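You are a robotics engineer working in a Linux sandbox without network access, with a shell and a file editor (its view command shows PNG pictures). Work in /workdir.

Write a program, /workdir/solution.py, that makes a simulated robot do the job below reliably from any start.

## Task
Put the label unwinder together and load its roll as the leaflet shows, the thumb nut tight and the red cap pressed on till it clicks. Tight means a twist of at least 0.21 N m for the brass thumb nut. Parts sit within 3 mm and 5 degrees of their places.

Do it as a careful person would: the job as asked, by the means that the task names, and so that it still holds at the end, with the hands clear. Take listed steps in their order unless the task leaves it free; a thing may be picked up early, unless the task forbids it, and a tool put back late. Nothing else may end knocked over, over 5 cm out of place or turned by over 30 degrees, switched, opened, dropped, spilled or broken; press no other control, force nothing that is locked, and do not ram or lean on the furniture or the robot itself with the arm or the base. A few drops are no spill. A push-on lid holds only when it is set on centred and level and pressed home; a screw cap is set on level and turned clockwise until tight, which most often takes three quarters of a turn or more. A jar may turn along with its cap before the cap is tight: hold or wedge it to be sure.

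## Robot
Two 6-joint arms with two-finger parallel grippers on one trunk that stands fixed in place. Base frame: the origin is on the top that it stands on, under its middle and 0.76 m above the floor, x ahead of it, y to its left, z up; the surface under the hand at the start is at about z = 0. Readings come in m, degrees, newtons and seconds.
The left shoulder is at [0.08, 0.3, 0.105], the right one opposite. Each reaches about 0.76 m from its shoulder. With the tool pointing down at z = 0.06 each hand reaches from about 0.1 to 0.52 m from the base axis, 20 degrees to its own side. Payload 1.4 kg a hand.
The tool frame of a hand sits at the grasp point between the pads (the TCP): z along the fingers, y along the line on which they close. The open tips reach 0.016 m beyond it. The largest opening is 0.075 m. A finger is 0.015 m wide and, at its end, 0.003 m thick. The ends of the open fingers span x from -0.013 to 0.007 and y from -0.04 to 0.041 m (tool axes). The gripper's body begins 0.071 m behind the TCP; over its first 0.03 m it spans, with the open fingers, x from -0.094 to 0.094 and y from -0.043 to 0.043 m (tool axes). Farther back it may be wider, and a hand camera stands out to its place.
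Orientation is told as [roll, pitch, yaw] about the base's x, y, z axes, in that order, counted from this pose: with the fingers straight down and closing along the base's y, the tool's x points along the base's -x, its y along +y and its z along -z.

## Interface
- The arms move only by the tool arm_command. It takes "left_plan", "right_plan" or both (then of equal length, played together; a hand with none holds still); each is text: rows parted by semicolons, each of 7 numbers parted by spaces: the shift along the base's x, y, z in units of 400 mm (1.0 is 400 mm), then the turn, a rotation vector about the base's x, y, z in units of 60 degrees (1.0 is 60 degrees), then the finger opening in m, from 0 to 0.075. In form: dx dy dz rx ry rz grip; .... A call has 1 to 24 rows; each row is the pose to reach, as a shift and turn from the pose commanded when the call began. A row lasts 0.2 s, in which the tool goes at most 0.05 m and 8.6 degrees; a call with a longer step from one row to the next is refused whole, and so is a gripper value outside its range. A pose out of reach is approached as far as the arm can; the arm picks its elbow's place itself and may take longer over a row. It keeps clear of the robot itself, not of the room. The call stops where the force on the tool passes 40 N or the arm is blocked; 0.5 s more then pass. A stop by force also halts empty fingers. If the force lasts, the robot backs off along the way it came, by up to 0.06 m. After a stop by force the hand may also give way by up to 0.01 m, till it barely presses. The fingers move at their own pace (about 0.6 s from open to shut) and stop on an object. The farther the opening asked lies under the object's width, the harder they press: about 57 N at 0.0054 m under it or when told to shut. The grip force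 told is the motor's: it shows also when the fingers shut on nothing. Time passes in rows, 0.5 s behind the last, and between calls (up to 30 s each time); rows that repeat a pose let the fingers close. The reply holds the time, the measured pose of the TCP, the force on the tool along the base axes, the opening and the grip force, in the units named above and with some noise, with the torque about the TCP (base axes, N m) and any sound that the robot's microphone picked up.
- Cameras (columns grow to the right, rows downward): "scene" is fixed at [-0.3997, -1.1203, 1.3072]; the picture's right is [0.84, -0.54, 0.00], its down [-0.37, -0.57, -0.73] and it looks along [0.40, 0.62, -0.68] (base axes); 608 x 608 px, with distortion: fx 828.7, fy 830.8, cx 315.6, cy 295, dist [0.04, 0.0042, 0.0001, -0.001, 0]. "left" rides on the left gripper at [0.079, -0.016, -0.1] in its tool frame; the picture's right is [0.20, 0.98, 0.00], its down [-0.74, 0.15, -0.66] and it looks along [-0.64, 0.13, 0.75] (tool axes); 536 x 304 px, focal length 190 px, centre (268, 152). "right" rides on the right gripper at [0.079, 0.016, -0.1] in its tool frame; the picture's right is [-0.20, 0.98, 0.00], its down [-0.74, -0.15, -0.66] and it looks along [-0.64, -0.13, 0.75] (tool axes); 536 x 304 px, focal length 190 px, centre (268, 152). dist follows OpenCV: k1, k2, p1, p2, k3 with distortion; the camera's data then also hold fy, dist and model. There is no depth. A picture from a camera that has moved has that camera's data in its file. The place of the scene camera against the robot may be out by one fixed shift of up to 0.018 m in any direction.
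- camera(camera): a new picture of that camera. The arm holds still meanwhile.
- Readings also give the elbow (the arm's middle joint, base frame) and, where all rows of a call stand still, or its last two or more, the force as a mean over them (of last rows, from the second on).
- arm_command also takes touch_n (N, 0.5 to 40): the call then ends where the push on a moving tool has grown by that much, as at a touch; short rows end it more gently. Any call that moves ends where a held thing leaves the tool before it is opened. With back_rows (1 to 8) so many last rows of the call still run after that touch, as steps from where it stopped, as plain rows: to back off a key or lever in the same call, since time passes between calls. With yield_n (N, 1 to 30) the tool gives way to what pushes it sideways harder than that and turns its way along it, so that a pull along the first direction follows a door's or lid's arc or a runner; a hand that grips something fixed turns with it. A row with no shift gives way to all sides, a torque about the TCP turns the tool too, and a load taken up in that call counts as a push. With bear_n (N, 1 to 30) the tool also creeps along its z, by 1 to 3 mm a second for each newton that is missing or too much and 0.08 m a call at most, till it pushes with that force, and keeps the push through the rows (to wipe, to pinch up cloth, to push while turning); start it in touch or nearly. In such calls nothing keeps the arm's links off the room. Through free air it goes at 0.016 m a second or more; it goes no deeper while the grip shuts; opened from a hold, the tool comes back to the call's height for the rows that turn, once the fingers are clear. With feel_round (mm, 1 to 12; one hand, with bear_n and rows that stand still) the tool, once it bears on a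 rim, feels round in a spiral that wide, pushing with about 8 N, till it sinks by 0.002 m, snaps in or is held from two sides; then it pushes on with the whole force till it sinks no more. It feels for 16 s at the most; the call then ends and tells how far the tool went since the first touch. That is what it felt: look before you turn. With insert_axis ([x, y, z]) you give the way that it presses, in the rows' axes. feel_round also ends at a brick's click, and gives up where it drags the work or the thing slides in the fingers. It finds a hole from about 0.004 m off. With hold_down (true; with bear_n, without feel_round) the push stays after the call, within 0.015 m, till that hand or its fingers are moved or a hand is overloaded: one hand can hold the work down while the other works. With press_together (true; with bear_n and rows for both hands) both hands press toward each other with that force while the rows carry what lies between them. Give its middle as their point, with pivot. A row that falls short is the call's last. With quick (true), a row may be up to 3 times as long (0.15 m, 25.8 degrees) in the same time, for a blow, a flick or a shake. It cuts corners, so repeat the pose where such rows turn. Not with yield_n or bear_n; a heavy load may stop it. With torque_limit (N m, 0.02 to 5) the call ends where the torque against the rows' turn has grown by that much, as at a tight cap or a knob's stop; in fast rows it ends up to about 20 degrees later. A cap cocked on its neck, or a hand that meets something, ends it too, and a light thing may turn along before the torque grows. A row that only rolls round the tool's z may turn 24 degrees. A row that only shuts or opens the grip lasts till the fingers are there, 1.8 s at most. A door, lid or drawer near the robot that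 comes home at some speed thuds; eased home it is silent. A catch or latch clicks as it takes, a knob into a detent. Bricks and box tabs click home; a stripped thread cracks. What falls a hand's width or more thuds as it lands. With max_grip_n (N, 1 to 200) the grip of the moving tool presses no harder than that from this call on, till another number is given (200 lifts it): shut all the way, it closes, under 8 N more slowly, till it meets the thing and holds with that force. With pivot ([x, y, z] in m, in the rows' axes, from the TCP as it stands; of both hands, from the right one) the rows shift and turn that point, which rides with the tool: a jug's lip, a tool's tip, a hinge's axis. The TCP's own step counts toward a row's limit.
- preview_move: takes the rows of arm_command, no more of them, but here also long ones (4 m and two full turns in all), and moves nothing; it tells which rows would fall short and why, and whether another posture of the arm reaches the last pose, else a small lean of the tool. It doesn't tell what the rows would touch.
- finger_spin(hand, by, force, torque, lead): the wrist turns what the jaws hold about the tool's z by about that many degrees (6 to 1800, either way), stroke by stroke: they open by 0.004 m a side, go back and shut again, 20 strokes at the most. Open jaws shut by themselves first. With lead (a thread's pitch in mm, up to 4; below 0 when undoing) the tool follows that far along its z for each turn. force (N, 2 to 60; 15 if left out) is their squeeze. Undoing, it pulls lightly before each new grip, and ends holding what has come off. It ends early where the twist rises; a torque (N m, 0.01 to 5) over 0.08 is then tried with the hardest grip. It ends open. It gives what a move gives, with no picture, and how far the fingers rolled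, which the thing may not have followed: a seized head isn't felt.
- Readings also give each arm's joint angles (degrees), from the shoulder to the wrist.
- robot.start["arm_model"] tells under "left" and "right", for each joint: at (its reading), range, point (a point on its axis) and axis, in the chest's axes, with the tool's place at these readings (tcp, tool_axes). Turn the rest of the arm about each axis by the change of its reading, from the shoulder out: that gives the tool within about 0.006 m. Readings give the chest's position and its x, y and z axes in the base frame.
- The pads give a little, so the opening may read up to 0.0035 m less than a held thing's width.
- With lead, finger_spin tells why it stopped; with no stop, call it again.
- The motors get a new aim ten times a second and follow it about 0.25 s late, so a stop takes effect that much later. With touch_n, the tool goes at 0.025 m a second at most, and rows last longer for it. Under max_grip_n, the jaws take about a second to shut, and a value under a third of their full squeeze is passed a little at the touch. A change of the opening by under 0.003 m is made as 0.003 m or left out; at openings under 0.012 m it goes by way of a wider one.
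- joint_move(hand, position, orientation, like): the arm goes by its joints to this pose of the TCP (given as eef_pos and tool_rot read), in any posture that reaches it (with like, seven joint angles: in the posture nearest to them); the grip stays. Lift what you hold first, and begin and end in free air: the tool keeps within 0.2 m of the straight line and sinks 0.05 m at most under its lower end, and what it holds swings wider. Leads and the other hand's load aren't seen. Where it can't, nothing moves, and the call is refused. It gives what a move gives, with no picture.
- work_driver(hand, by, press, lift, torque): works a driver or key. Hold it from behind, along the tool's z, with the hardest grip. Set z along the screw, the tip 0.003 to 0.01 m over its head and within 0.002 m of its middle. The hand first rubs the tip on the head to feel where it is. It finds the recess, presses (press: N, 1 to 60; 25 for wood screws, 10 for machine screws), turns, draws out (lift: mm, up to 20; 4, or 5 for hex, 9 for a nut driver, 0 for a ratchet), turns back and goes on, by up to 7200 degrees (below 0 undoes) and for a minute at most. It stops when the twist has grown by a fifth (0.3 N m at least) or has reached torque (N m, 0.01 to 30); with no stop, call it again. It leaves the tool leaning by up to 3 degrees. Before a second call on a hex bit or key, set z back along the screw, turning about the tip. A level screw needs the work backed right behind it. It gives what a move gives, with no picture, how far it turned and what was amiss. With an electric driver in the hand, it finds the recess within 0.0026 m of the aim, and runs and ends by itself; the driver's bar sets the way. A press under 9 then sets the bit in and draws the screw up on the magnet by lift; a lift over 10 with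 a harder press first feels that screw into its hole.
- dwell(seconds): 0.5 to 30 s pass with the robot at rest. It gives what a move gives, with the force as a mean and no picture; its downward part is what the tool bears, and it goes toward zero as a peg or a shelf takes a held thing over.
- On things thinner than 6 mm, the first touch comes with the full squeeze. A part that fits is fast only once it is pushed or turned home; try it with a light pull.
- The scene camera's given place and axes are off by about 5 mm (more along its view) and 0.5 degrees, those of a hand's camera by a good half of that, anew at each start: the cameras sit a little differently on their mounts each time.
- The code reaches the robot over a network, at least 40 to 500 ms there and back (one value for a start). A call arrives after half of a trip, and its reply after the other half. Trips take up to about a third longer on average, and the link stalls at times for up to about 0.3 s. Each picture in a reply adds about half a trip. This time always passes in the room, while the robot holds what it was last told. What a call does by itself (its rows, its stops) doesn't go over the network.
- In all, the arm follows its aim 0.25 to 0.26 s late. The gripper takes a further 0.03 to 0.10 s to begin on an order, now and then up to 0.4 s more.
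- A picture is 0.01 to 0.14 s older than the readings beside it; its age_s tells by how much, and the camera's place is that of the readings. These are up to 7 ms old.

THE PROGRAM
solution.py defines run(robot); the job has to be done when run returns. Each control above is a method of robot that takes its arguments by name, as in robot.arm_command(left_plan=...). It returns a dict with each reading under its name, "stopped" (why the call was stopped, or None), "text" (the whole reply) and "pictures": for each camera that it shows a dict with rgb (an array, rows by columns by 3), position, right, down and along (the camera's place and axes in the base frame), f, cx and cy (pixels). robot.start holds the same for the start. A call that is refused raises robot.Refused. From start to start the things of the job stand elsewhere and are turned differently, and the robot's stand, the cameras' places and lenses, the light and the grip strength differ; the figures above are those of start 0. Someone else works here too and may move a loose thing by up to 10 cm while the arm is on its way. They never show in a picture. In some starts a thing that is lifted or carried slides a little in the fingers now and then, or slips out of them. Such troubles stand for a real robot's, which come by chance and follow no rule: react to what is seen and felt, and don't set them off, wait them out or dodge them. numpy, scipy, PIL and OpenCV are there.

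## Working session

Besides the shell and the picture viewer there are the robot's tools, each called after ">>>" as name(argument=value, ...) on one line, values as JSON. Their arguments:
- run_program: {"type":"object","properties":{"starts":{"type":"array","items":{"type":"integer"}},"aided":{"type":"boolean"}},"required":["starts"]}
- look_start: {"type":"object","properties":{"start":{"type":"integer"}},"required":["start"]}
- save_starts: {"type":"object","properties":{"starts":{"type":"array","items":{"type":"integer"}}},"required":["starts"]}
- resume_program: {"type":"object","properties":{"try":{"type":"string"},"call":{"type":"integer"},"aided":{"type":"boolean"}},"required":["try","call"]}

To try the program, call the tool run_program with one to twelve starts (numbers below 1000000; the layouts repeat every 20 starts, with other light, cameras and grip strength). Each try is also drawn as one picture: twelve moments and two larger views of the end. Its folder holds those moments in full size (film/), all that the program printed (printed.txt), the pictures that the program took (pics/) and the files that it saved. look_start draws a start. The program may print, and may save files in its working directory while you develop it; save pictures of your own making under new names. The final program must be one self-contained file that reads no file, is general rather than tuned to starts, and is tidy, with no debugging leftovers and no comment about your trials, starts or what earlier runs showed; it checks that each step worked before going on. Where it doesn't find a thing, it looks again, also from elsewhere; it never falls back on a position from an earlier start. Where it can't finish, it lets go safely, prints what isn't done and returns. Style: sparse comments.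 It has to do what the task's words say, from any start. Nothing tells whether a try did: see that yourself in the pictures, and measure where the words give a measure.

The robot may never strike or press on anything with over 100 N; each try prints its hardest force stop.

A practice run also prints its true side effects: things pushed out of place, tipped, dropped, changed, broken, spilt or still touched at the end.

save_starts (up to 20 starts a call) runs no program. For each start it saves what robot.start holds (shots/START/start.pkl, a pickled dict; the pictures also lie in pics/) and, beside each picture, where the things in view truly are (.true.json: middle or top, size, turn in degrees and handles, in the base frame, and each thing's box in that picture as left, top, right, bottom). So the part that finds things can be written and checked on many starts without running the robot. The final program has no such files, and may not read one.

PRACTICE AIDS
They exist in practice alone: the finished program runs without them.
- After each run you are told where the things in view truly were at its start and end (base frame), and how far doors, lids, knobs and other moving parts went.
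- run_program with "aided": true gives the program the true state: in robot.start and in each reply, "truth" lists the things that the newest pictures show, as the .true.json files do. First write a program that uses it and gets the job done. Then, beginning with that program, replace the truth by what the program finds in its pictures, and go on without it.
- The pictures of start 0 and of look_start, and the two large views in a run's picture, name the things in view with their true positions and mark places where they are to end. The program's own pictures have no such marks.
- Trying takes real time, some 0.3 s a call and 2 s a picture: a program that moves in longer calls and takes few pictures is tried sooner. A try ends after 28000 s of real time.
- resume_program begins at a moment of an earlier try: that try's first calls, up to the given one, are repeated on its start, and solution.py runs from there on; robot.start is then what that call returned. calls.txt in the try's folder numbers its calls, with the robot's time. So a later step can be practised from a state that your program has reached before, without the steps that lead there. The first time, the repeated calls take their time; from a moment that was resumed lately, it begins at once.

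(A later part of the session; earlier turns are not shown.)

```bash
cd /workdir/dev && cat c_find.py d_hand.py e_job.py
```

```text
def ground_points(shot, height, step):
    """Where the sight lines of a grid of pixels meet a level plane."""
    camera = shot.camera(shot.hand.errors.belief.mean)
    columns, rows = np.meshgrid(np.arange(2, shot.rgb.shape[1] - 2, step), np.arange(2, shot.BODY_ROW, step))
    rays = np.c_[(np.c_[columns.ravel(), rows.ravel()] - shot.centre) / shot.focal, np.ones(columns.size)]
    rays = rays @ camera[:3, :3].T
    rays = rays[unit(rays)[:, 2] < -0.3]
    return camera[:3, 3] + rays * (height - camera[2, 3]) / rays[:, 2:]


def spun(points, angles):
    """The points turned about z by each of the angles."""
    cos, sin = np.cos(angles)[:, None], np.sin(angles)[:, None]
    x, y, z = points.T
    return np.stack([cos * x - sin * y, sin * x + cos * y, z + 0 * cos], axis=-1).astype(np.float32)


def peaks(scores, places, apart, count):
    chosen, scores = [], scores.copy()
    while len(chosen) < count and len(scores) and scores.max() > 0:
        chosen.append(scores.argmax())
        scores[np.linalg.norm(places - places[chosen[-1]], axis=1) < apart] = 0
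    return chosen


def open_view(shot):
    """A picture that is 1 where the room shows and 0 on the hand."""
    rows, columns = np.mgrid[0:shot.rgb.shape[0]:2, 0:shot.rgb.shape[1]:2] + 1.0
    rays = np.c_[(np.c_[columns.ravel(), rows.ravel()] - shot.centre) / shot.focal, np.ones(rows.size)]
    clear = shot.clear(rays * 0.3, shot.hand.errors.belief.mean).reshape(rows.shape)
    return cv2.resize(clear.astype(np.float32), shot.rgb.shape[1::-1], interpolation=cv2.INTER_NEAREST)


def plate_candidates(shot, count=4):
    """Poses at which a bright rectangle of the plate's size stands out from the top."""
    to_camera = inverse(shot.camera(shot.hand.errors.belief.mean)).astype(np.float32)
    grey, view = cv2.GaussianBlur(np.log(shot.rgb.mean(axis=2) + 10), (0, 0), 1.5), open_view(shot)
    places = ground_points(shot, PLATE_TOP, 5)
    places = places[np.linalg.norm(places - inverse(to_camera)[:3, 3], axis=1) < 0.6].astype(np.float32)
    rim = np.array([[x, y, 0] for x in np.linspace(-0.8, 0.8, 6) for y in (-1, 1)]
                   + [[x, y, 0] for x in (-1, 1) for y in np.linspace(-0.7, 0.7, 4)]) * np.r_[PLATE_HALF, 0]
    outward = np.where(np.abs(rim) >= np.r_[PLATE_HALF, 1] - 1e-6, np.sign(rim), 0) * 9 * MM
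    yaws, scores = np.arange(0, 180, 6) * DEG, []
    for inner, outer in zip(spun(rim - outward, yaws), spun(rim + outward, yaws)):
        inner, outer = (shot.pixels(apply(to_camera, places[:, None] + ring)) for ring in (inner, outer))
        seen = shot.sample(inner, view) * shot.sample(outer, view)
        step = np.clip((shot.sample(inner, grey) - shot.sample(outer, grey)) / 0.6, -1, 1)
        scores.append((np.where(seen > 0.5, step - 0.3, 0)).mean(axis=1))
    scores = np.array(scores)
    return [frame(places[i] * [1, 1, 0], rot(UP * yaws[scores[:, i].argmax()]))
            for i in peaks(scores.max(axis=0), places, 0.04, count)]


def edge_tensor(shot):
    """Per pixel, how clearly an edge runs there, as the cosine and sine of twice its normal's angle."""
    smooth = cv2.GaussianBlur(np.log(shot.rgb + 25), (0, 0), 0.9)
    across, down = (cv2.Sobel(smooth, cv2.CV_32F, *order) / 8 for order in ((1, 0), (0, 1)))
    xx, yy, xy = (cv2.GaussianBlur(product.mean(axis=2), (0, 0), 0.6)
                  for product in (across * across, down * down, across * down))
    return np.dstack([xx - yy, 2 * xy]) / (xx + yy + 0.025 ** 2)[..., None]


def face_ring(part):
    inner = part.solids[1][1] if len(part.solids) > 1 else part.bore * 1.15
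    radius = (part.radius + inner) / 2
    return np.array([radius * heading(angle) + part.solids[0][3] * UP for angle in np.arange(8) * np.pi / 4])


def part_candidates(shot, part, places, count=3):
    """The places at which the part's outline and colour show best, each with a score."""
    camera = shot.camera(shot.hand.errors.belief.mean)
    to_camera, eye = inverse(camera).astype(np.float32), camera[:3, 3]
    places, view, scores = places[np.linalg.norm(places - eye, axis=1) < 0.55].astype(np.float32), open_view(shot), []
    if not len(places):
        return []
    standard_eye = np.array([0.16, 0, 0.2])
    points, tangents = part.outline(standard_eye).arrays()[:2]
    seen = ~np.any([behind_cylinder(points, standard_eye, axis, radius - 0.3 * MM, low, high - 0.2 * MM)
                    for axis, radius, low, high in part.solids], axis=0)
    chosen = np.flatnonzero(seen)[np.linspace(0, seen.sum() - 1, 40).astype(int)]
    points, tangents, tensor = points[chosen], tangents[chosen], edge_tensor(shot)
    for batch in np.array_split(places, len(places) // 8000 + 1):
        ring = shot.pixels(apply(to_camera, batch[:, None] + face_ring(part).astype(np.float32)))
        shows = shot.sample(ring, view) > 0.5
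        colour = (shot.sample(ring) * shows[..., None]).sum(axis=1) / np.maximum(shows.sum(axis=1), 1)[:, None]
        likely = part.looks_right(colour, bleached=True) & (shows.sum(axis=1) >= 4)
        score = np.zeros(len(batch))
        if likely.any():
            batch, colour = batch[likely], colour[likely]
            facing = np.arctan2(eye[1] - batch[:, 1], eye[0] - batch[:, 0])
            pixels, ahead = (shot.pixels(apply(to_camera, batch[:, None] + spun(p, facing)))
                             for p in (points, points + tangents * MM))
            u, v = np.moveaxis(unit(ahead - pixels), -1, 0)
            edges = shot.sample(pixels, tensor)
            match = (edges[..., 0] * (v * v - u * u) - edges[..., 1] * 2 * u * v) * shot.sample(pixels, view)
            score[likely] = match.mean(axis=1) * np.where(part.looks_right(colour), 1, 0.85)
            if part.bore:
                middle = shot.sample(shot.pixels(apply(to_camera, batch[:, None] + part.height * UP)))[:, 0]
                darkness = np.clip(2 * (1 - (middle.mean(axis=1) + 5) / (colour.mean(axis=1) + 5)), 0, 1)
                score[likely] *= 0.6 + 0.4 * darkness
        scores.append(score)
    scores = np.concatenate(scores)
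    return [(scores[i], places[i].astype(float)) for i in peaks(scores, places, part.radius, count)]


def posts_show(shot, pose):
    """How clearly the spindle and the post's foot stand out from a plate at this pose."""
    x = shot.hand.errors.belief.mean
    view, total = inverse(shot.camera(x)) @ pose, 0.0
    for axis, radius, heights in [(SPINDLE[:2], 4 * MM, (0.02, 0.05)), (POST[:2], 8 * MM, (0.016, 0.024))]:
        side = unit(np.cross(inverse(view)[:3, 3] - np.r_[axis, 0], UP)) * (radius + 4 * MM)
        points = apply(view, [[np.r_[axis, z] + k * side for k in (-1, 0, 1)] for z in np.linspace(*heights, 6)])
        grey = np.log(shot.sample(shot.pixels(points)).mean(axis=2) + 10)
        seen = shot.clear(points.reshape(-1, 3), x).reshape(-1, 3).all(axis=1)
        total += np.mean(np.clip(np.abs(grey[:, ::2] - grey[:, 1:2]).min(axis=1), 0, 0.3) * seen)
    return total


def busyness(shot, spots, radius):
    """How many edges show on the top round each of the spots; 1 where it cannot be seen."""
    disc = np.array([[x, y, 0] for x in np.linspace(-1, 1, 31) for y in np.linspace(-1, 1, 31) if np.hypot(x, y) <= 1])
    pixels = shot.pixels(apply(inverse(shot.camera(shot.hand.errors.belief.mean)), spots[:, None] + disc * radius))
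    edges = np.linalg.norm(shot.sample(pixels, edge_tensor(shot)), axis=-1) > 0.6
    shows = shot.sample(pixels, open_view(shot)) > 0.5
    return np.where(shows.mean(axis=1) > 0.6, (edges & shows).sum(axis=1) / (shows.sum(axis=1) + 1), 1.0)


def between(start, end, share):
    turn = rotvec(end[:3, :3] @ start[:3, :3].T)
    return frame(start[:3, 3] + share * (end[:3, 3] - start[:3, 3]), rot(share * turn) @ start[:3, :3])


def gap(start, end):
    """The distance and the angle between two poses."""
    return np.linalg.norm(end[:3, 3] - start[:3, 3]), np.linalg.norm(rotvec(end[:3, :3] @ start[:3, :3].T))


def level_gap(first, second):
    return np.linalg.norm((first - second)[..., :2], axis=-1)


def raised(pose, height):
    return frame(UP * height) @ pose


class Hand:
    """One arm. Poses given to it are true poses; it works out the readings that go with them."""

    OPEN = 0.075
    HEIGHT = 0.15

    def __init__(self, robot, belief, side):
        self.robot, self.belief, self.side = robot, belief, side
        self.chain, self.errors = Chain(robot.start, side), ArmErrors(belief, side)
        self.grip, self.held, self.sounds = self.OPEN, None, ""
        self.rest = self.polar_pose(0.18, -50 * DEG if side == "right" else 0.0, 0.175, 9 * DEG)
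        self.note(robot.start)

    def reading(self, name):
        return np.array(self.reply[f"{self.side}_{name}"], float)

    def note(self, reply):
        """Takes in a reply. Returns why the call was stopped, or None."""
        self.reply = reply
        self.angles, self.opening = self.reading("joint angles")[JOINTS] * DEG, float(self.reading("opening"))
        axes = Rotation.from_euler("xyz", self.reading("tool_rot"), degrees=True).as_matrix() @ tool_axes(0)
        self.posture = Posture(self.chain, self.angles, frame(self.reading("eef_pos"), axes))
        self.errors.moved_to(self.angles)
        self.sounds += f" {reply.get('heard') or ''}"
        if self.held and self.opening < self.held.width - 6 * MM:
            part, self.held = self.held, None
            part.lose(part.position())
            raise Setback(f"the {part.name} slipped out of the fingers")
        return reply.get("stopped")

    def shoot(self):
        shot = Shot(self.robot.camera(camera=self.side)["pictures"][self.side], self)
        self.posture = shot.posture
        return shot

    def pose(self, x=None):
        return self.errors.tool(self.posture, self.belief.mean if x is None else x)

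    def reading_for(self, goal):
        read = goal @ inverse(self.pose()) @ self.posture.read
        distance, angle = gap(self.posture.read, read)
        if distance > 0.01 or angle > 2 * DEG:
            for _ in range(2):
                posture = Posture(self.chain, self.chain.solve(read, 0.0)[0], read)
                read = goal @ inverse(self.errors.tool(posture, self.belief.mean)) @ read
        return read

    def reaches(self, goal):
        """Whether the joints allow the pose, with the gripper and its camera clear of the shoulder."""
        read = self.reading_for(goal)
        camera = (read @ self.errors.nominal_mount)[:3, 3] - self.chain.root
        return (np.hypot(np.hypot(*camera[:2]), max(camera[2] - 0.105, 0)) > 0.096
                and self.chain.polar(read[:3, 3])[0] > np.interp(read[2, 3], [0.05, 0.14], [0.134, 0.105])
                and self.chain.solve(read, 4 * DEG)[1])

    def lean(self):
        """The lean at which the held part is upright."""
        upright = self.held.local(self.belief.mean)[:3, 2]
        return np.arctan2(-upright[0], -upright[2])

    def height(self):
        """The height at which the hand and what it holds pass over spindle and post."""
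        return max(self.HEIGHT, 0.128 + self.held.local(self.belief.mean)[2, 3]) if self.held else self.HEIGHT

    def command(self, reads, **options):
        now = self.posture.read
        rows = [np.r_[(read[:3, 3] - now[:3, 3]) / 0.4, rotvec(read[:3, :3] @ now[:3, :3].T) / (60 * DEG), self.grip]
                for read in reads]
        plan = "; ".join(" ".join(f"{value:.5f}" for value in row) for row in rows)
        return self.note(self.robot.arm_command(**{f"{self.side}_plan": plan}, **options))

    def follow(self, goals, step=0.035, **options):
        """Goes through the poses in straight lines. Returns why it was stopped, or None."""
        corners, stopped = [self.reading_for(goal) for goal in goals], None
        while corners and not stopped:
            rows, last = [], self.posture.read
            while corners and len(rows) < 24:
                distance, angle = gap(last, corners[0])
                count = max(1, int(np.ceil(max(distance / step, angle / (8 * DEG)))))
                new = [between(last, corners[0], (i + 1) / count) for i in range(count)]
                if len(rows) + count <= 24:
                    last = corners.pop(0)
                rows = (rows + new)[:24]
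            stopped = self.command(rows, **options)
        return stopped

    def go(self, goal, tolerance=2 * MM, **options):
        for _ in range(3):
            if self.follow([goal], **options):
                raise Setback(f"the {self.side} arm was stopped")
            distance, angle = gap(self.pose(), goal)
            if distance < tolerance and angle < 0.7 * DEG:
                break

    def rise(self, height, step=0.02):
        return self.follow([raised(self.pose(), height)], step)

    def sink(self, depth):
        """Goes straight down. The soft arm falls behind where it meets something; then it returns False."""
        start, asked = self.pose()[2, 3], 0.0
        while start - self.pose()[2, 3] < depth - 0.7 * MM:
            sunk = start - self.pose()[2, 3]
            step = np.clip(depth - sunk, 1.5 * MM, 10 * MM)
            if asked - sunk > 6 * MM or self.rise(-step, 4 * MM):
                return False
            asked += step
        return True

    def press(self, force, rows, **options):
        down = (self.posture.read @ inverse(self.pose()))[:3, :3] @ -UP
        self.command([self.posture.read] * rows, bear_n=force, insert_axis=[float(v) for v in down], **options)

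    def set_grip(self, opening, **options):
        self.grip = float(np.clip(opening, 0, self.OPEN))
        self.command([self.posture.read] * 4, **options)

    def twist(self):
        """The mean torque against a clockwise turn of the tool."""
        self.note(self.robot.dwell(seconds=1.0))
        return -self.reading("wrist_torque") @ self.posture.read[:3, 2]

    def polar_pose(self, radius, bearing, height, lean, swivel=0.0):
        return frame(self.chain.root + radius * heading(bearing) + height * UP, tool_axes(bearing + swivel, lean))

    def aloft(self, radius, bearing):
        radius = np.clip(radius, 0.17, 0.46)
        if not self.held:
            return self.polar_pose(radius, bearing, 0.175, np.interp(radius, [0.2, 0.46], [9, 26]) * DEG)
        lean = max(self.lean(), np.interp(radius, [0.27, 0.46], [2, 22]) * DEG)
        return self.polar_pose(radius, bearing, self.height(), lean)

    def vantage(self, radius, bearing, least_lean=0.0, swivel=0.0):
        """A pose to look down from, clear of all that stands on the top."""
        radius, least_lean = np.clip(radius, 0.12, 0.36), self.lean() if self.held else least_lean
        poses = (self.polar_pose(radius, bearing, self.height(), least_lean + more * DEG, swivel)
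                 for more in range(0, 30, 4))
        return next(filter(self.reaches, poses), self.aloft(radius, bearing))

    def route(self, goal):
        """Up, in towards the shoulder, round and out again."""
        start, high = self.pose(), self.height() - (0.008 if self.held else 0.015)
        (radius, bearing), (end_radius, end_bearing) = (self.chain.polar(pose[:3, 3]) for pose in (start, goal))
        if min(start[2, 3], goal[2, 3]) > high and gap(start, goal)[0] < 0.12:
            return [goal]
        path = [self.aloft(radius, bearing)] if start[2, 3] < (high if self.held else 0.16) else []
        turn = end_bearing - bearing
        if abs(turn) > 20 * DEG:
            inner = min(max(radius, end_radius), 0.27)
            path += [self.aloft(inner, b) for b in np.linspace(bearing, end_bearing, int(abs(turn) / 0.4) + 2)]
        if goal[2, 3] < high:
            path.append(self.aloft(end_radius, end_bearing))
        return path + [goal]

    def travel(self, goal):
        stopped = self.follow(self.route(goal), 0.025 if self.held else 0.035)
        if stopped:
            raise Setback(f"the {self.side} arm was stopped on its way: {stopped}")
        distance, angle = gap(self.pose(), goal)
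        if distance > 5 * MM or angle > 1.5 * DEG:
            self.follow([goal])


GREY = [(-0.3, 0.3), (-0.35, 0.4)]
BLUE = [(-1.5, -0.05), (0.25, 1.5)]
ORANGE = [(0.25, 1.5), (-2, -0.15)]
BRASS = [(0, 0.55), (-2, -0.25)]
RED = [(0.45, 3), (-0.4, 0.4)]

# Heights of a part's underside: at the rim it has to get over, where it is let go, and where it belongs.
Seat = namedtuple("Seat", "peg rim release rest")


class Scene:
    """What is known about the things, kept up to date from the hand cameras."""

    def __init__(self, belief):
        self.belief = belief
        self.base = Base(belief)
        self.collar = Part(belief, "brake collar", [(16.7, 0, 12)], 4.1, GREY,
                           Seat(SPINDLE, 0.107, 0.029, PLATE_TOP))
        self.blue = Part(belief, "blue hub flange", [(48, 0, 3), (12.1, 3, 24), (10.1, 24, 26)], 4.1, BLUE,
                         Seat(SPINDLE, 0.107, 0.028, 0.026), gripped=1, grip_bottom=3)
        self.roll = Part(belief, "label roll", [(29.1, 0, 42)], 12.6, GREY,
                         Seat(SPINDLE, 0.052, 0.031, 0.029))
        self.orange = Part(belief, "orange top flange", [(48, 0, 3), (15.7, 3, 16.5)], 4.1, ORANGE,
                           Seat(SPINDLE, 0.107, 0.073, 0.071), gripped=1, grip_bottom=3)
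        self.nut = Part(belief, "thumb nut", [(14.1, 5, 16)], 3.9, BRASS,
                        Seat(SPINDLE, 0.107, 0.097, 0.088), grip_bottom=0.5)
        self.roller = Part(belief, "guide roller", [(10.9, 0, 50)], 3, GREY,
                           Seat(POST, 0.087, 0.028, FOOT_TOP))
        self.cap = Part(belief, "red cap", [(8.9, 0, 13), (6.1, 13, 16)], 0, RED,
                        Seat(POST, 0.087, 0.082, 0.078))
        self.parts = [self.collar, self.blue, self.roll, self.orange, self.nut, self.roller, self.cap]
        self.flanges = [self.blue, self.orange]
        self.small_parts = [self.roll, self.roller, self.collar, self.nut, self.cap]

    def known(self):
        return [thing for thing in [self.base] + self.parts
                if not thing.lost and not (thing.parent is self.base and self.base.lost)]

    def missing_beside(self, thing):
        """The lost parts that are kept in one tray with the thing."""
        return [part for tray in (self.flanges, self.small_parts) if thing in tray for part in tray
                if part.lost or part is thing]

    def fit(self, shot, thing, reach, guess=None):
        return Fit(self.belief, shot, thing, self.known(), reach, guess)

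    def blur(self, shot, thing):
        """How far the thing may lie from where it is expected in the picture, in pixels."""
        x, index = self.belief.mean, np.r_[shot.hand.errors.index, thing.variables()]
        probes = np.vstack([thing.outline(UP).arrays()[0][::15], np.zeros(3)])
        expected = shot.pixels(apply(shot.view(thing, x), probes))
        inside = (np.abs(expected - shot.centre) < shot.centre).all(axis=1)
        values, vectors = np.linalg.eigh(self.belief.cov[np.ix_(index, index)])
        spread = np.zeros(len(probes))
        for value, vector in zip(values, vectors.T):
            nudged = x.copy()
            nudged[index] += vector * np.sqrt(max(value, 0)) / 10
            spread += np.sum((shot.pixels(apply(shot.view(thing, nudged), probes)) - expected) ** 2, axis=1) * 100
        return np.sqrt(np.median(spread[inside])) if inside.any() else 0.0

    def in_view(self, shot, thing, share, distance):
        x = self.belief.mean
        return (np.linalg.norm(shot.view(thing, x)[:3, 3]) < distance
                and Trace(shot, thing, self.known(), x, 1.5).share > share)

    def coloured_right(self, shot, part, x, bleached):
        points = apply(shot.view(part, x), face_ring(part))
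        seen = shot.clear(points, x)
        colours = shot.sample(shot.pixels(points[None]))[0, seen]
        return seen.sum() < 2 or part.looks_right(np.median(colours, axis=0), bleached)

    def convincing(self, shot, thing, fit, expected_here):
        if thing is self.base:
            enough = fit.support > 0.7 if expected_here else fit.support > 0.9 and fit.share > 0.55
        elif self.coloured_right(shot, thing, fit.x, bleached=False):
            enough = fit.support > (0.5 if expected_here else 0.68)
        else:
            enough = (fit.support > (0.65 if expected_here else 0.85)
                      and self.coloured_right(shot, thing, fit.x, bleached=True))
        return enough and fit.surprise < 5

    def candidates(self, shot, thing):
        """Poses at which the picture may show the thing."""
        if thing is self.base:
            return plate_candidates(shot)
        floors = {TRAY_FLOOR} | {top for top, _ in self.ledges(np.zeros((1, 3)), thing)}
        places = np.vstack([ground_points(shot, floor + thing.height, 1.5) - thing.height * UP for floor in floors])
        tops = np.max([np.where(inside, top, TRAY_FLOOR) for top, inside in self.ledges(places, thing)]
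                      + [np.full(len(places), TRAY_FLOOR)], axis=0)
        eye, poses = shot.camera(self.belief.mean)[:3, 3], []
        others = [other for other in self.known() if other is not thing and other.parent is not shot.hand]
        for score, place in part_candidates(shot, thing, places[np.abs(places[:, 2] - tops) < 0.1 * MM]):
            taken = False
            for other in others:
                face, local_eye = apply(inverse(other.pose()), [place + thing.height * UP, eye])
                taken |= any(behind_cylinder(face[None], local_eye, *solid)[0] for solid in other.solids)
            debug('cand', thing.name, score, place, taken)
            if score > 0.42 and not taken:
                poses.append(frame(place))
        return poses

    def ledges(self, places, part):
        """The plate and the flanges on it, each as its height and which of the places lie over it."""
        if not self.base.lost:
            yield PLATE_TOP, self.base.distance(places) == 0
            for flange in self.flanges:
                if flange.parent is self.base and flange is not part:
                    yield flange.seat.rest + 3 * MM, level_gap(places, flange.position()) < flange.radius

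    def track(self, shot, thing):
        """Fits a thing where it is expected."""
        reach = np.clip(2.5 * self.blur(shot, thing), 2.5, 14)
        sure, fit = reach < 6, self.fit(shot, thing, reach)
        if fit.surprise > 4 and fit.support > 0.75:
            self.belief.loosen(thing.index[:3], np.array([3, 3, 0 if thing is self.base else 2]) * MM)
            fit = self.fit(shot, thing, reach)
        if not sure and not self.convincing(shot, thing, fit, sure):
            for pose in self.candidates(shot, thing):
                shift = (pose[:3, 3] - thing.position()) @ thing.anchor[:3, :3]
                if np.linalg.norm(shift) < 0.07:
                    guess = self.belief.mean.copy()
                    guess[thing.index[:2]] += shift[:2]
                    fit = max(fit, self.fit(shot, thing, 12 if thing is self.base else 4, guess),
                              key=lambda option: option.support)
        good = self.convincing(shot, thing, fit, sure)
        debug('track', shot, thing, fit, good, reach)
        if good:
            fit.accept()
            if thing.only_seen_from is None or np.linalg.norm(shot.camera(fit.x)[:3, 3] - thing.only_seen_from) > 0.025:
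                thing.only_seen_from = None
                thing.seen_by.add(shot.hand.side)
        elif fit.support < 0.35 and fit.share > 0.6 and sure:
            thing.lost = True
        return good

    def track_held(self, shot, part):
        """Fits a held part, which may have slid or turned between the pads."""
        best = steady = self.fit(shot, part, max(2.5, 2.5 * self.blur(shot, part)))
        if steady.support < 0.8:
            saved = self.belief.cov.copy()
            self.belief.loosen(part.index, np.array([3 * MM, 0.2 * MM, 4 * MM, 0.3 * DEG, 5 * DEG, 0]))
            for slide, turn in [(slide, turn) for slide in (0, -5 * MM) for turn in (0, 9 * DEG, -9 * DEG)]:
                guess = self.belief.mean.copy()
                guess[part.index] += [-turn * part.height / 2, 0, slide, 0, turn, 0]
                fit = self.fit(shot, part, 5, guess)
                if fit.support > max(best.support, steady.support + 0.1):
                    best = fit
            self.belief.cov = saved
        debug('track', shot, part, best, best.support > 0.5, 0 if best is steady else 99)
        if best.support > 0.5:
            best.accept()
        return best.support > 0.5

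    def height_on_peg(self, shot, part):
        """Fits a part on its peg at whichever height it shows best. Returns that height, or None."""
        def fit_at(height):
            self.mount(part, height)
            return self.fit(shot, part, 2)

        def support_at(height):
            self.mount(part, height)
            return Trace(shot, part, self.known(), self.belief.mean, 1.5).support(self.belief.mean)

        heights = np.arange(part.seat.rest, part.seat.peg[2] + 2 * MM, MM)
        likely = peaks(np.array([support_at(height) for height in heights]), heights[:, None], 1.5 * MM, 3)
        fit = fit_at(heights[max([0] + likely, key=lambda i: fit_at(heights[i]).support + 0.08 * (i == 0))])
        good = fit.support > 0.55 and self.coloured_right(shot, part, fit.x, bleached=True)
        debug('peg', shot, part, fit, good, 2)
        return part.local(fit.x)[2, 3] if good else None

    def mount(self, part, height):
        part.put(frame(np.r_[part.seat.peg[:2], height]), np.array([0.5, 0.5, 0.8]) * MM, parent=self.base)

    def settle(self, part):
        self.mount(part, part.seat.rest)
        if part in self.flanges:
            self.base.top_flange = part

    def adopt(self, shot, thing, poses, reach):
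        """Takes the first of the poses for a lost thing that the picture bears out."""
        saved = self.belief.mean.copy(), self.belief.cov.copy(), dict(vars(thing))
        for pose in poses:
            if thing is self.base:
                thing.put(pose, [0.04, 0.04, 0], spin=10 * DEG)
            else:
                thing.put(pose, [0.04, 0.04, 2.5 * MM])
            fit = self.fit(shot, thing, reach)
            good = self.convincing(shot, thing, fit, False)
            debug('adopt', shot, thing, fit, good, reach)
            if good:
                fit.accept()
                thing.only_seen_from = shot.camera(fit.x)[:3, 3]
                return True
        self.belief.mean, self.belief.cov = saved[:2]
        vars(thing).update(saved[2])
        return False

    def detect(self, shot, thing):
        base = self.base
        if thing is not base:
            return self.adopt(shot, thing, self.candidates(shot, thing), 3)
        ways = [frame(axes=rot(UP * turn)) for turn in (0, np.pi)]
        options = [pose @ way for pose in self.candidates(shot, base) for way in ways[:2 if base.top_flange else 1]]
        if not self.adopt(shot, base, options, 12):
            return False
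        poses, scores = [base.pose() @ way for way in ways], []
        for pose in poses:
            base.put(pose, 0.0)
            x, mounted = self.belief.mean, [part for part in self.parts if part.parent is base]
            scores.append(posts_show(shot, pose)
                          + sum(Trace(shot, part, self.known(), x, 1.5).support(x) for part in mounted))
        debug('posts', scores)
        base.lost = True
        return abs(scores[1] - scores[0]) > 0.12 and self.adopt(shot, base, [poses[np.argmax(scores)]], 2)

    def update(self, shot, wanted=()):
        """Tracks all that the picture shows and searches it for the wanted things. Returns those seen."""
        base = self.base
        seen = [thing for thing in self.known() if thing.parent is None
                and self.in_view(shot, thing, *((0.2, 0.42) if thing is base else (0.4, 0.38)))
                and self.track(shot, thing)]
        return seen + [thing for thing in wanted if thing not in seen and self.detect(shot, thing)]
```

```bash
cd /workdir/dev && cat f_run.py
```

```text
GRIP_POINT = np.array([-1, 0, 8]) * MM
BODY = np.array([[x, y, -64] for x in np.linspace(-94, 94, 20) for y in np.linspace(-60, 60, 13)]) * MM
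FINGER_SKIN = np.array([a + share * (b - a) for a in FINGER for b in FINGER for share in (0, 0.25, 0.5)])
LEANS = np.arange(0, 26, 5) * DEG
CARRY_GRIP_N = 30
TIGHT_NM = 0.32


def clearance(pose, opening, things):
    """The least distance of the hand at this pose from the things."""
    finger = FINGER_SKIN + [0, opening / 2, 0]
    points, least = apply(pose, np.vstack([BODY, finger, finger * [1, -1, 1]])), np.inf
    for thing in things:
        local = apply(inverse(thing.pose()), points)
        for axis, radius, _, high in thing.solids:
            sideways = np.linalg.norm(local[:, :2] - axis, axis=1) - radius
            least = min(least, np.maximum(sideways, local[:, 2] - high).min())
    return least


def grasp_pose(part, position, yaw, lean):
    """The tool's pose when it holds the part upright with its underside at the position."""
    lowest = part.grip_bottom + 1.5 * MM + 8 * MM * np.cos(lean) + 6 * MM * np.sin(lean)
    axes = tool_axes(yaw, lean)
    return frame(position + max(lowest, part.height - 26 * MM) * UP - axes @ GRIP_POINT, axes)


def wide(part):
    return min(part.width + 0.022, Hand.OPEN)


class Job:
    def __init__(self, robot):
        self.robot, self.belief = robot, Belief()
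        self.right, self.left = (Hand(robot, self.belief, side) for side in ("right", "left"))
        self.scene = Scene(self.belief)
        self.studied, self.attempt, self.tight = [], 0, False

    def other(self, hand):
        return self.left if hand is self.right else self.right

    def park(self, hand):
        if gap(hand.pose(), hand.rest)[0] > 0.03:
            hand.travel(hand.rest)

    def travel(self, hand, goal):
        self.park(self.other(hand))
        hand.travel(goal)

    def look(self, hand, *wanted):
        return self.scene.update(hand.shoot(), wanted)

    @staticmethod
    def expect(thing, seen, must_show=True):
        if thing.lost or (must_show and thing not in seen):
            thing.seen_by.clear()
            raise Setback(f"the {thing.name} is not where it was")

    # Finding things

    def viewpoints(self, hand, position):
        radius, bearing = hand.chain.polar(position)
        for back, aside in [(0.09, 0), (0.06, 0.04), (0.06, -0.04), (0.14, 0), (0.02, 0)]:
            near = np.clip(radius - back, 0.12, 0.36)
            pose = hand.vantage(near, bearing + aside / radius, swivel=-np.arctan2(aside, max(radius - near, 0) + 0.03))
            if gap(pose, hand.pose())[0] > 0.03:
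                yield pose

    def search_poses(self, hand, thing):
        """Round the thing's last place, then where it is usually kept, then all over."""
        if thing.anchor is not None:
            yield from self.viewpoints(hand, thing.position())
        bearings = (-60, -35, -10, 15, 45, 70) if hand is self.right else (0, -25, -50, -75)
        usual = -20 if thing is not self.scene.base else 45 if hand is self.right else -60
        for radius, lean in [(0.17, 6), (0.12, -4), (0.28, 8)]:
            for bearing in sorted(bearings, key=lambda bearing: abs(bearing - usual)):
                yield hand.vantage(radius, bearing * DEG, lean * DEG)

    def sight(self, hand, thing):
        """Sees the thing where it was seen before from another place, searching for it if need be."""
        search = self.search_poses(hand, thing)
        nearby = None if thing.lost else self.viewpoints(hand, thing.position())
        if not hand.held:
            hand.grip = Hand.OPEN
        for _ in range(40):
            pose = None if thing.lost else next(nearby, None)
            if pose is None:
                thing.lost, pose = True, next(search, None)
            if pose is None:
                break
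            self.travel(hand, pose)
            if thing in self.look(hand, *(self.scene.missing_beside(thing) or [thing])):
                if thing.confirmed(hand):
                    return True
                nearby = self.viewpoints(hand, thing.position())
        return False

    def locate(self, hand, thing):
        if not (self.sight(hand, thing) or self.sight(self.other(hand), thing)):
            raise Setback(f"the {thing.name} was not found")

    def study(self, hand, thing, height):
        """Looks at a thing from several sides, which calibrates the arm around it."""
        if (hand, thing) in self.studied:
            return
        for back, swivel, lean in [(0.01, 0, 12), (0, 50, 8), (0, -50, 8), (0.09, 0, 27), (0.03, 0, 5)]:
            radius, bearing = hand.chain.polar(thing.position())
            poses = (hand.polar_pose(max(radius - back - closer, 0.13), bearing, height, lean * DEG, swivel * DEG)
                     for closer in np.arange(0, 0.3, 0.02))
            pose = next(filter(hand.reaches, poses), None)
            if pose is not None:
                self.travel(hand, pose)
                if thing not in self.look(hand):
                    self.locate(hand, thing)
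        self.studied.append((hand, thing))

    def survey(self, tray):
        """Finds the base and the parts in a tray, all of which a hand has to keep clear of."""
        scene, hand = self.scene, self.left if tray is self.scene.flanges else self.right
        if not scene.base.confirmed():
            self.locate(self.right, scene.base)
        self.study(self.right, scene.base, 0.15)
        for part in tray:
            if part.home is None:
                if not part.confirmed():
                    self.locate(hand, part)
                part.home = part.position()
        if hand is self.left and not any(studier is hand for studier, _ in self.studied):
            self.study(hand, scene.blue, 0.11)

    # Planning

    def yaws(self, hand, part, position, lean, rises):
        """The yaws at which the hand can hold the part there and at these heights above, the roomiest first."""
        bearing, rated = hand.chain.polar(position)[1], []
        others = [thing for thing in self.scene.known() if thing is not part and thing.parent is not hand]
        beside = [thing for thing in others if level_gap(thing.position(), position) > 5 * MM]
        for swivel in np.array([0, 20, -20, 40, -40, 60, -60, 80, -80]) * DEG:
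            pose = grasp_pose(part, position, bearing + swivel, lean)
            room = clearance(pose, wide(part), beside)
            if room > 3 * MM:
                rated.append((abs(swivel) * 0.003 - min(room, 0.012), bearing + swivel, pose))
        for _, yaw, pose in sorted(rated, key=lambda option: option[0]):
            if all(hand.reaches(raised(pose, rise)) for rise in rises):
                yield yaw

    def pick_yaws(self, hand, part, lean):
        return self.yaws(hand, part, part.position(), lean, (0, 0.06))

    def seat_yaws(self, hand, part, lean):
        seat = part.seat
        rises = (0, seat.peg[2] + 0.015 - seat.release)
        return self.yaws(hand, part, self.scene.base.at(seat.peg, seat.release), lean, rises)

    def choose(self, yaws, purpose):
        """The best of the yaws, or a later one if that has been tried in vain."""
        yaws = list(yaws)[:3]
        if not yaws:
            raise Setback(f"no hand pose {purpose}")
        return yaws[self.attempt // 2 % len(yaws)]

    @staticmethod
    def least_lean(*needs):
        """The least lean that has a yaw for each need, also if the part turns a little between the pads."""
        return next((lean for lean in LEANS if all(next(need(lean + more * DEG), None) is not None
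                                                   for need in needs for more in (-2, 0, 2))), None)

    def hands_for(self, position):
        """The hands that can work there clear of the other one, the nearer first."""
        hands = [hand for hand in (self.right, self.left) if level_gap(self.other(hand).rest[:3, 3], position) > 0.19]
        return sorted(hands, key=lambda hand: hand.chain.polar(position)[0])

    def plan(self, part):
        """The hand and the lean with which the part can be both picked up and fitted, or None."""
        for hand in self.hands_for(part.position()):
            lean = self.least_lean(lambda lean: self.pick_yaws(hand, part, lean),
                                   lambda lean: self.seat_yaws(hand, part, lean))
            if lean is not None and (lean < 21 * DEG or hand is self.right):
                return hand, lean
        return None

    def free_spots(self, hand, part):
        """Places on the bare top between the arms, the plainest first."""
        scene = self.scene
        spots = np.array([[x, y, 0] for x in np.arange(0.16, 0.33, 0.02) for y in np.arange(-0.12, 0.11, 0.02)])
        free = scene.base.distance(spots) > part.radius + 0.03
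        for other in scene.parts:
            if other.home is not None:
                free &= level_gap(spots, other.home) > part.radius + 0.11
            if other is not part and other.parent is None and not other.lost:
                free &= level_gap(spots, other.position()) > part.radius + other.radius + 0.03
        spots = spots[free]
        if not len(spots):
            return spots
        self.travel(hand, next(self.viewpoints(hand, spots.mean(axis=0))))
        cost = busyness(hand.shoot(), spots, part.radius + 0.015) + 0.3 * level_gap(spots, spots.mean(axis=0))
        debug('spots', len(spots), spots[cost.argmin()], float(cost.min()))
        return spots[np.argsort(cost)]

    # Handling

    def grasp(self, hand, part, lean):
        yaw = self.choose(self.pick_yaws(hand, part, lean), f"to take the {part.name}")
        hand.grip = wide(part)
        self.travel(hand, raised(grasp_pose(part, part.position(), yaw, lean), 0.06))
        for rise in (0.025, 0.0):
            self.expect(part, self.look(hand), must_show=rise > 0 and part.parent is None)
            hand.go(raised(grasp_pose(part, part.position(), yaw, lean), rise), step=0.01)
        self.look(hand)
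        debug('grasp', hand, part, grasp_pose(part, part.position(), yaw, lean))
        hand.set_grip(0, max_grip_n=CARRY_GRIP_N)
        if abs(hand.opening + 1 * MM - part.width) > 3 * MM:
            raise Setback(f"the fingers did not close on the {part.name}")
        local = inverse(hand.pose()) @ part.pose()
        upright = unit(local[:3, 2] * [1, 0, 1])
        axes = np.c_[np.cross([0, 1, 0], upright), [0, 1, 0], upright]
        part.put(frame(local[:3, 3] * [1, 0, 1], axes), np.array([1.5, 0.5, 1.5]) * MM, 0.6 * DEG, parent=hand)
        hand.held = part
        self.scene.track_held(hand.shoot(), part)
        debug('held', hand, part)

    def pick(self, hand, part, lean):
        part.taken_from = part.position()
        self.grasp(hand, part, lean)
        if hand.rise(0.06, 0.012):
            raise Setback(f"the {part.name} could not be lifted")
        self.scene.track_held(hand.shoot(), part)
        debug('held', hand, part)

    def holding(self, hand, position, yaw):
        """The tool's pose that has the held part upright at the position."""
        return frame(position, rot(UP * yaw)) @ inverse(hand.held.local(self.belief.mean))

    def let_go(self, hand):
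        part, hand.held = hand.held, None
        hand.set_grip(wide(part))

    def back_off(self, hand):
        """Lets go of what is not carried and goes straight up, clear of spindle and post."""
        if not hand.held and hand.grip == 0:
            hand.set_grip(hand.opening + 0.02)
        missing = hand.height() - hand.pose()[2, 3]
        if missing > 5 * MM:
            hand.rise(missing)

    def set_down(self, hand, spot):
        part = hand.held
        yaw = self.choose(self.yaws(hand, part, spot, hand.lean(), (0, 0.06)), f"to set the {part.name} down")
        self.travel(hand, self.holding(hand, spot + 0.06 * UP, yaw))
        self.scene.track_held(hand.shoot(), part)
        hand.go(self.holding(hand, spot + 0.015 * UP, yaw))
        hand.sink(0.017)
        spot = part.position() * [1, 1, 0] + spot[2] * UP
        self.let_go(hand)
        part.put(frame(spot), np.array([4, 4, 2]) * MM)
        self.back_off(hand)

    def relay(self, part):
        """Sets the part down where both hands reach it. Returns the hand that did so."""
        hand = self.hands_for(part.position())[0]
        for spot in self.free_spots(hand, part):
            lean = self.least_lean(lambda lean: self.pick_yaws(hand, part, lean),
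                                   lambda lean: self.yaws(hand, part, spot, lean, (0, 0.06)))
            if lean is not None:
                self.pick(hand, part, lean)
                self.set_down(hand, spot)
                return hand
        raise Setback(f"no hand can bring the {part.name} to its place")

    def fetch(self, part):
        scene = self.scene
        self.survey(scene.flanges if part in scene.flanges else scene.small_parts)
        hand = self.hands_for(part.position())[0]
        for _ in range(3):
            self.locate(hand, part)
            plan = self.plan(part)
            debug('plan', part.name, plan and (plan[0].side, round(plan[1] / DEG)))
            if plan:
                hand, lean = plan
                self.study(hand, scene.base, 0.15)
                for thing in (scene.base, part):
                    if not thing.confirmed(hand):
                        self.locate(hand, thing)
                return self.pick(hand, part, lean)
            hand = self.other(self.relay(part))
        raise Setback(f"no hand can bring the {part.name} to its place")

    # Fitting

    def aim(self, hand):
        """Brings the held part just over the rim that it has to pass."""
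        scene, part = self.scene, hand.held
        base, seat = scene.base, part.seat
        if not base.confirmed(hand):
            self.locate(hand, base)
        yaws = list(self.seat_yaws(hand, part, hand.lean()))
        if not yaws:
            self.put_aside(hand)
        yaw = self.choose(yaws, f"to fit the {part.name}")
        self.travel(hand, self.holding(hand, base.at(seat.peg, seat.peg[2] + 0.025), yaw))
        for count, height in enumerate([seat.peg[2] + 0.012, seat.rim + 0.007] + [seat.rim + 0.004] * 4):
            shot = hand.shoot()
            self.expect(base, scene.update(shot), must_show=count == 0)
            scene.track_held(shot, part)
            debug('aim', hand, part, base.at(seat.peg, seat.rim))
            if count > 1 and level_gap(part.position(), base.at(seat.peg, 0)) < 0.7 * MM:
                break
            hand.follow([self.holding(hand, base.at(seat.peg, height), yaw)], step=0.01)

    def lower(self, hand):
        """Slides the held part down its peg, feeling for the way where it sticks."""
        part = hand.held
        base, seat = self.scene.base, part.seat
        for _ in range(3):
            if not hand.sink(part.position()[2] - seat.release):
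                if part.position()[2] > seat.release + 3 * MM:
                    hand.press(5, 2, feel_round=4)
                hand.press(1, 12)
            self.scene.track_held(hand.shoot(), part)
            debug('low', hand, part, base.at(seat.peg, seat.release))
            if level_gap(part.position(), base.at(seat.peg, 0)) > 4.5 * MM:
                break
            if part.position()[2] < seat.release + 3 * MM:
                return
        raise Setback(f"the {part.name} did not go on")

    def press_cap(self, hand):
        hand.set_grip(0, max_grip_n=48)
        for force in (10, 16, 22, 27, 30):
            if not self.clicked():
                hand.press(force, 12)
        hand.press(1, 20)

    def clicked(self):
        return any(sound in hand.sounds for hand in (self.right, self.left) for sound in ("snap", "click"))

    def height_of(self, hand, part):
        """How high the part sits on its peg, as seen from here or from elsewhere. None if it is not on it."""
        scene = self.scene
        poses = self.viewpoints(hand, scene.base.at(part.seat.peg, 0))
        while True:
            shot = hand.shoot()
            height = scene.height_on_peg(shot, part) if scene.base in scene.update(shot, [scene.base]) else None
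            pose = next(poses, None) if height is None else None
            if pose is None:
                break
            self.back_off(hand)
            self.travel(hand, pose)
        if height is None:
            part.lose(scene.base.at(part.seat.peg, 0))
        return height

    def fit_held(self, hand):
        part = hand.held
        self.lower(hand)
        if part is self.scene.cap:
            self.press_cap(hand)
        height = part.position()[2]
        self.let_go(hand)
        self.scene.mount(part, height)
        self.back_off(hand)

    def nut_poses(self, hand):
        """The hand's pose on the nut as a function of its swivel, and how far it can swivel either way."""
        nut, base = self.scene.nut, self.scene.base
        bearing = hand.chain.polar(base.at(SPINDLE, 0))[1]
        for span in np.array([90, 70, 50, 30]) * DEG:
            for lean in LEANS[:4]:
                def pose(swivel, rise=0.0):
                    return grasp_pose(nut, base.at(SPINDLE, nut.seat.rest + rise), bearing + swivel, lean)

                if all(hand.reaches(pose(swivel)) for swivel in (-span, 0, span)) and hand.reaches(pose(0, 0.02)):
                    debug('nut', span / DEG, lean / DEG)
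                    return pose, span
        raise Setback("the thumb nut cannot be turned from here")

    def screw_down(self, hand):
        """Turns the nut on stroke by stroke, since the wrist's range is small."""
        nut, (pose, span) = self.scene.nut, self.nut_poses(hand)
        idle_twists = []

        def swing(end, rise=0.0, **options):
            start = rotvec(hand.pose()[:3, :3] @ pose(0)[:3, :3].T)[2]
            shares = np.linspace(0, 1, int(abs(end - start) / (7.6 * DEG)) + 2)[1:]
            return hand.follow([pose(start + share * (end - start), share * rise) for share in shares], **options)

        def take_hold(swivel, force):
            hand.set_grip(nut.width + 0.014)
            swing(swivel)
            self.expect(self.scene.base, self.look(hand), must_show=False)
            hand.go(pose(swivel), 1 * MM)
            hand.set_grip(0, max_grip_n=force)
            if abs(hand.opening + 1 * MM - nut.width) > 3 * MM:
                raise Setback("the fingers did not close on the thumb nut")

        hand.grip = wide(nut)
        self.travel(hand, pose(0, 0.04))
        self.expect(self.scene.base, self.look(hand))
        hand.go(pose(0), step=0.01)
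        for _ in range(int(8 * np.pi / span)):
            take_hold(span, 25)
            if not swing(-span, -1.5 * MM, torque_limit=0.15):
                idle_twists.append(hand.twist())
                continue
            take_hold(span / 2, 200)
            friction = np.clip(np.median(idle_twists or [0.08]), 0.04, 0.2)
            debug('idle', np.array(idle_twists))
            if self.tighten(hand, TIGHT_NM + friction):
                self.back_off(hand)
                return
        raise Setback("the thumb nut did not come tight")

    def tighten(self, hand, reading):
        for _ in range(20):
            hand.follow([about(self.scene.base.at(SPINDLE, 0), -2.5 * DEG * UP) @ hand.pose()])
            if hand.twist() > reading:
                return True
        return False

    def install(self, part):
        """Takes the part from wherever it is now one go further to its place, and checks it there."""
        scene = self.scene
        if part.lost and part.taken_from is not None and level_gap(part.position(), scene.base.at(part.seat.peg, 0)) < 0.03:
            self.locate(self.right, scene.base)
            self.height_of(self.right, part)
        if part.parent is None:
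            self.fetch(part)
        if part.parent is scene.base:
            hand = self.right
            self.locate(hand, scene.base)
        else:
            hand = part.parent
            self.right.sounds = self.left.sounds = ""
            self.aim(hand)
            self.fit_held(hand)
        for _ in range(3):
            height = self.height_of(hand, part)
            if height is None:
                raise Setback(f"the {part.name} does not show on its peg")
            debug('height', part.name, height * 1e3)
            seated = height < part.seat.rest + 4 * MM
            if seated and (self.tight if part is scene.nut else part is not scene.cap or self.clicked()):
                return scene.settle(part)
            if part is scene.nut and height < part.seat.release + 3 * MM:
                self.screw_down(hand)
                self.tight = True
            else:
                lean = self.least_lean(lambda lean: self.pick_yaws(hand, part, lean))
                self.grasp(hand, part, LEANS[1] if lean is None else lean)
                self.fit_held(hand)
        raise Setback(f"the {part.name} does not sit in its place")

    def put_aside(self, hand):
        """Sets the held part down where it was taken from, or else on the bare top."""
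        def first_reached(spots):
            return next((spot for spot in spots if any(True for _ in self.yaws(hand, part, spot, hand.lean(), (0, 0.06)))),
                        None)

        part = hand.held
        spot = first_reached([part.taken_from])
        spot = first_reached(self.free_spots(hand, part)) if spot is None else spot
        self.set_down(hand, part.home if spot is None else spot)

    def attempt_to(self, action, *arguments):
        """Runs the action. After a setback it backs the hands off and returns False."""
        try:
            action(*arguments)
            return True
        except (Setback, self.robot.Refused) as trouble:
            print(f"Setback: {trouble}.")
        for hand in (self.right, self.left) * 2:
            with suppress(Setback, self.robot.Refused):
                self.back_off(hand)
        return False

    def run(self):
        for hand in (self.right, self.left):
            self.attempt_to(self.park, hand)
        to_do = list(self.scene.parts)
        while to_do and self.attempt < 10:
            if self.attempt_to(self.install, to_do[0]):
                checkpoint(self, to_do[0].name.split()[-2])
                to_do, self.attempt = to_do[1:], 0
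            else:
                self.attempt += 1
        self.attempt = 0
        for hand in (self.right, self.left):
            for _ in range(3):
                if hand.held:
                    self.attempt_to(self.put_aside, hand)
            self.attempt_to(self.park, hand)
        print("Not done: " + ", ".join(part.name for part in to_do) + "." if to_do else "The unwinder is assembled.")


def run(robot):
    Job(robot).run()
```

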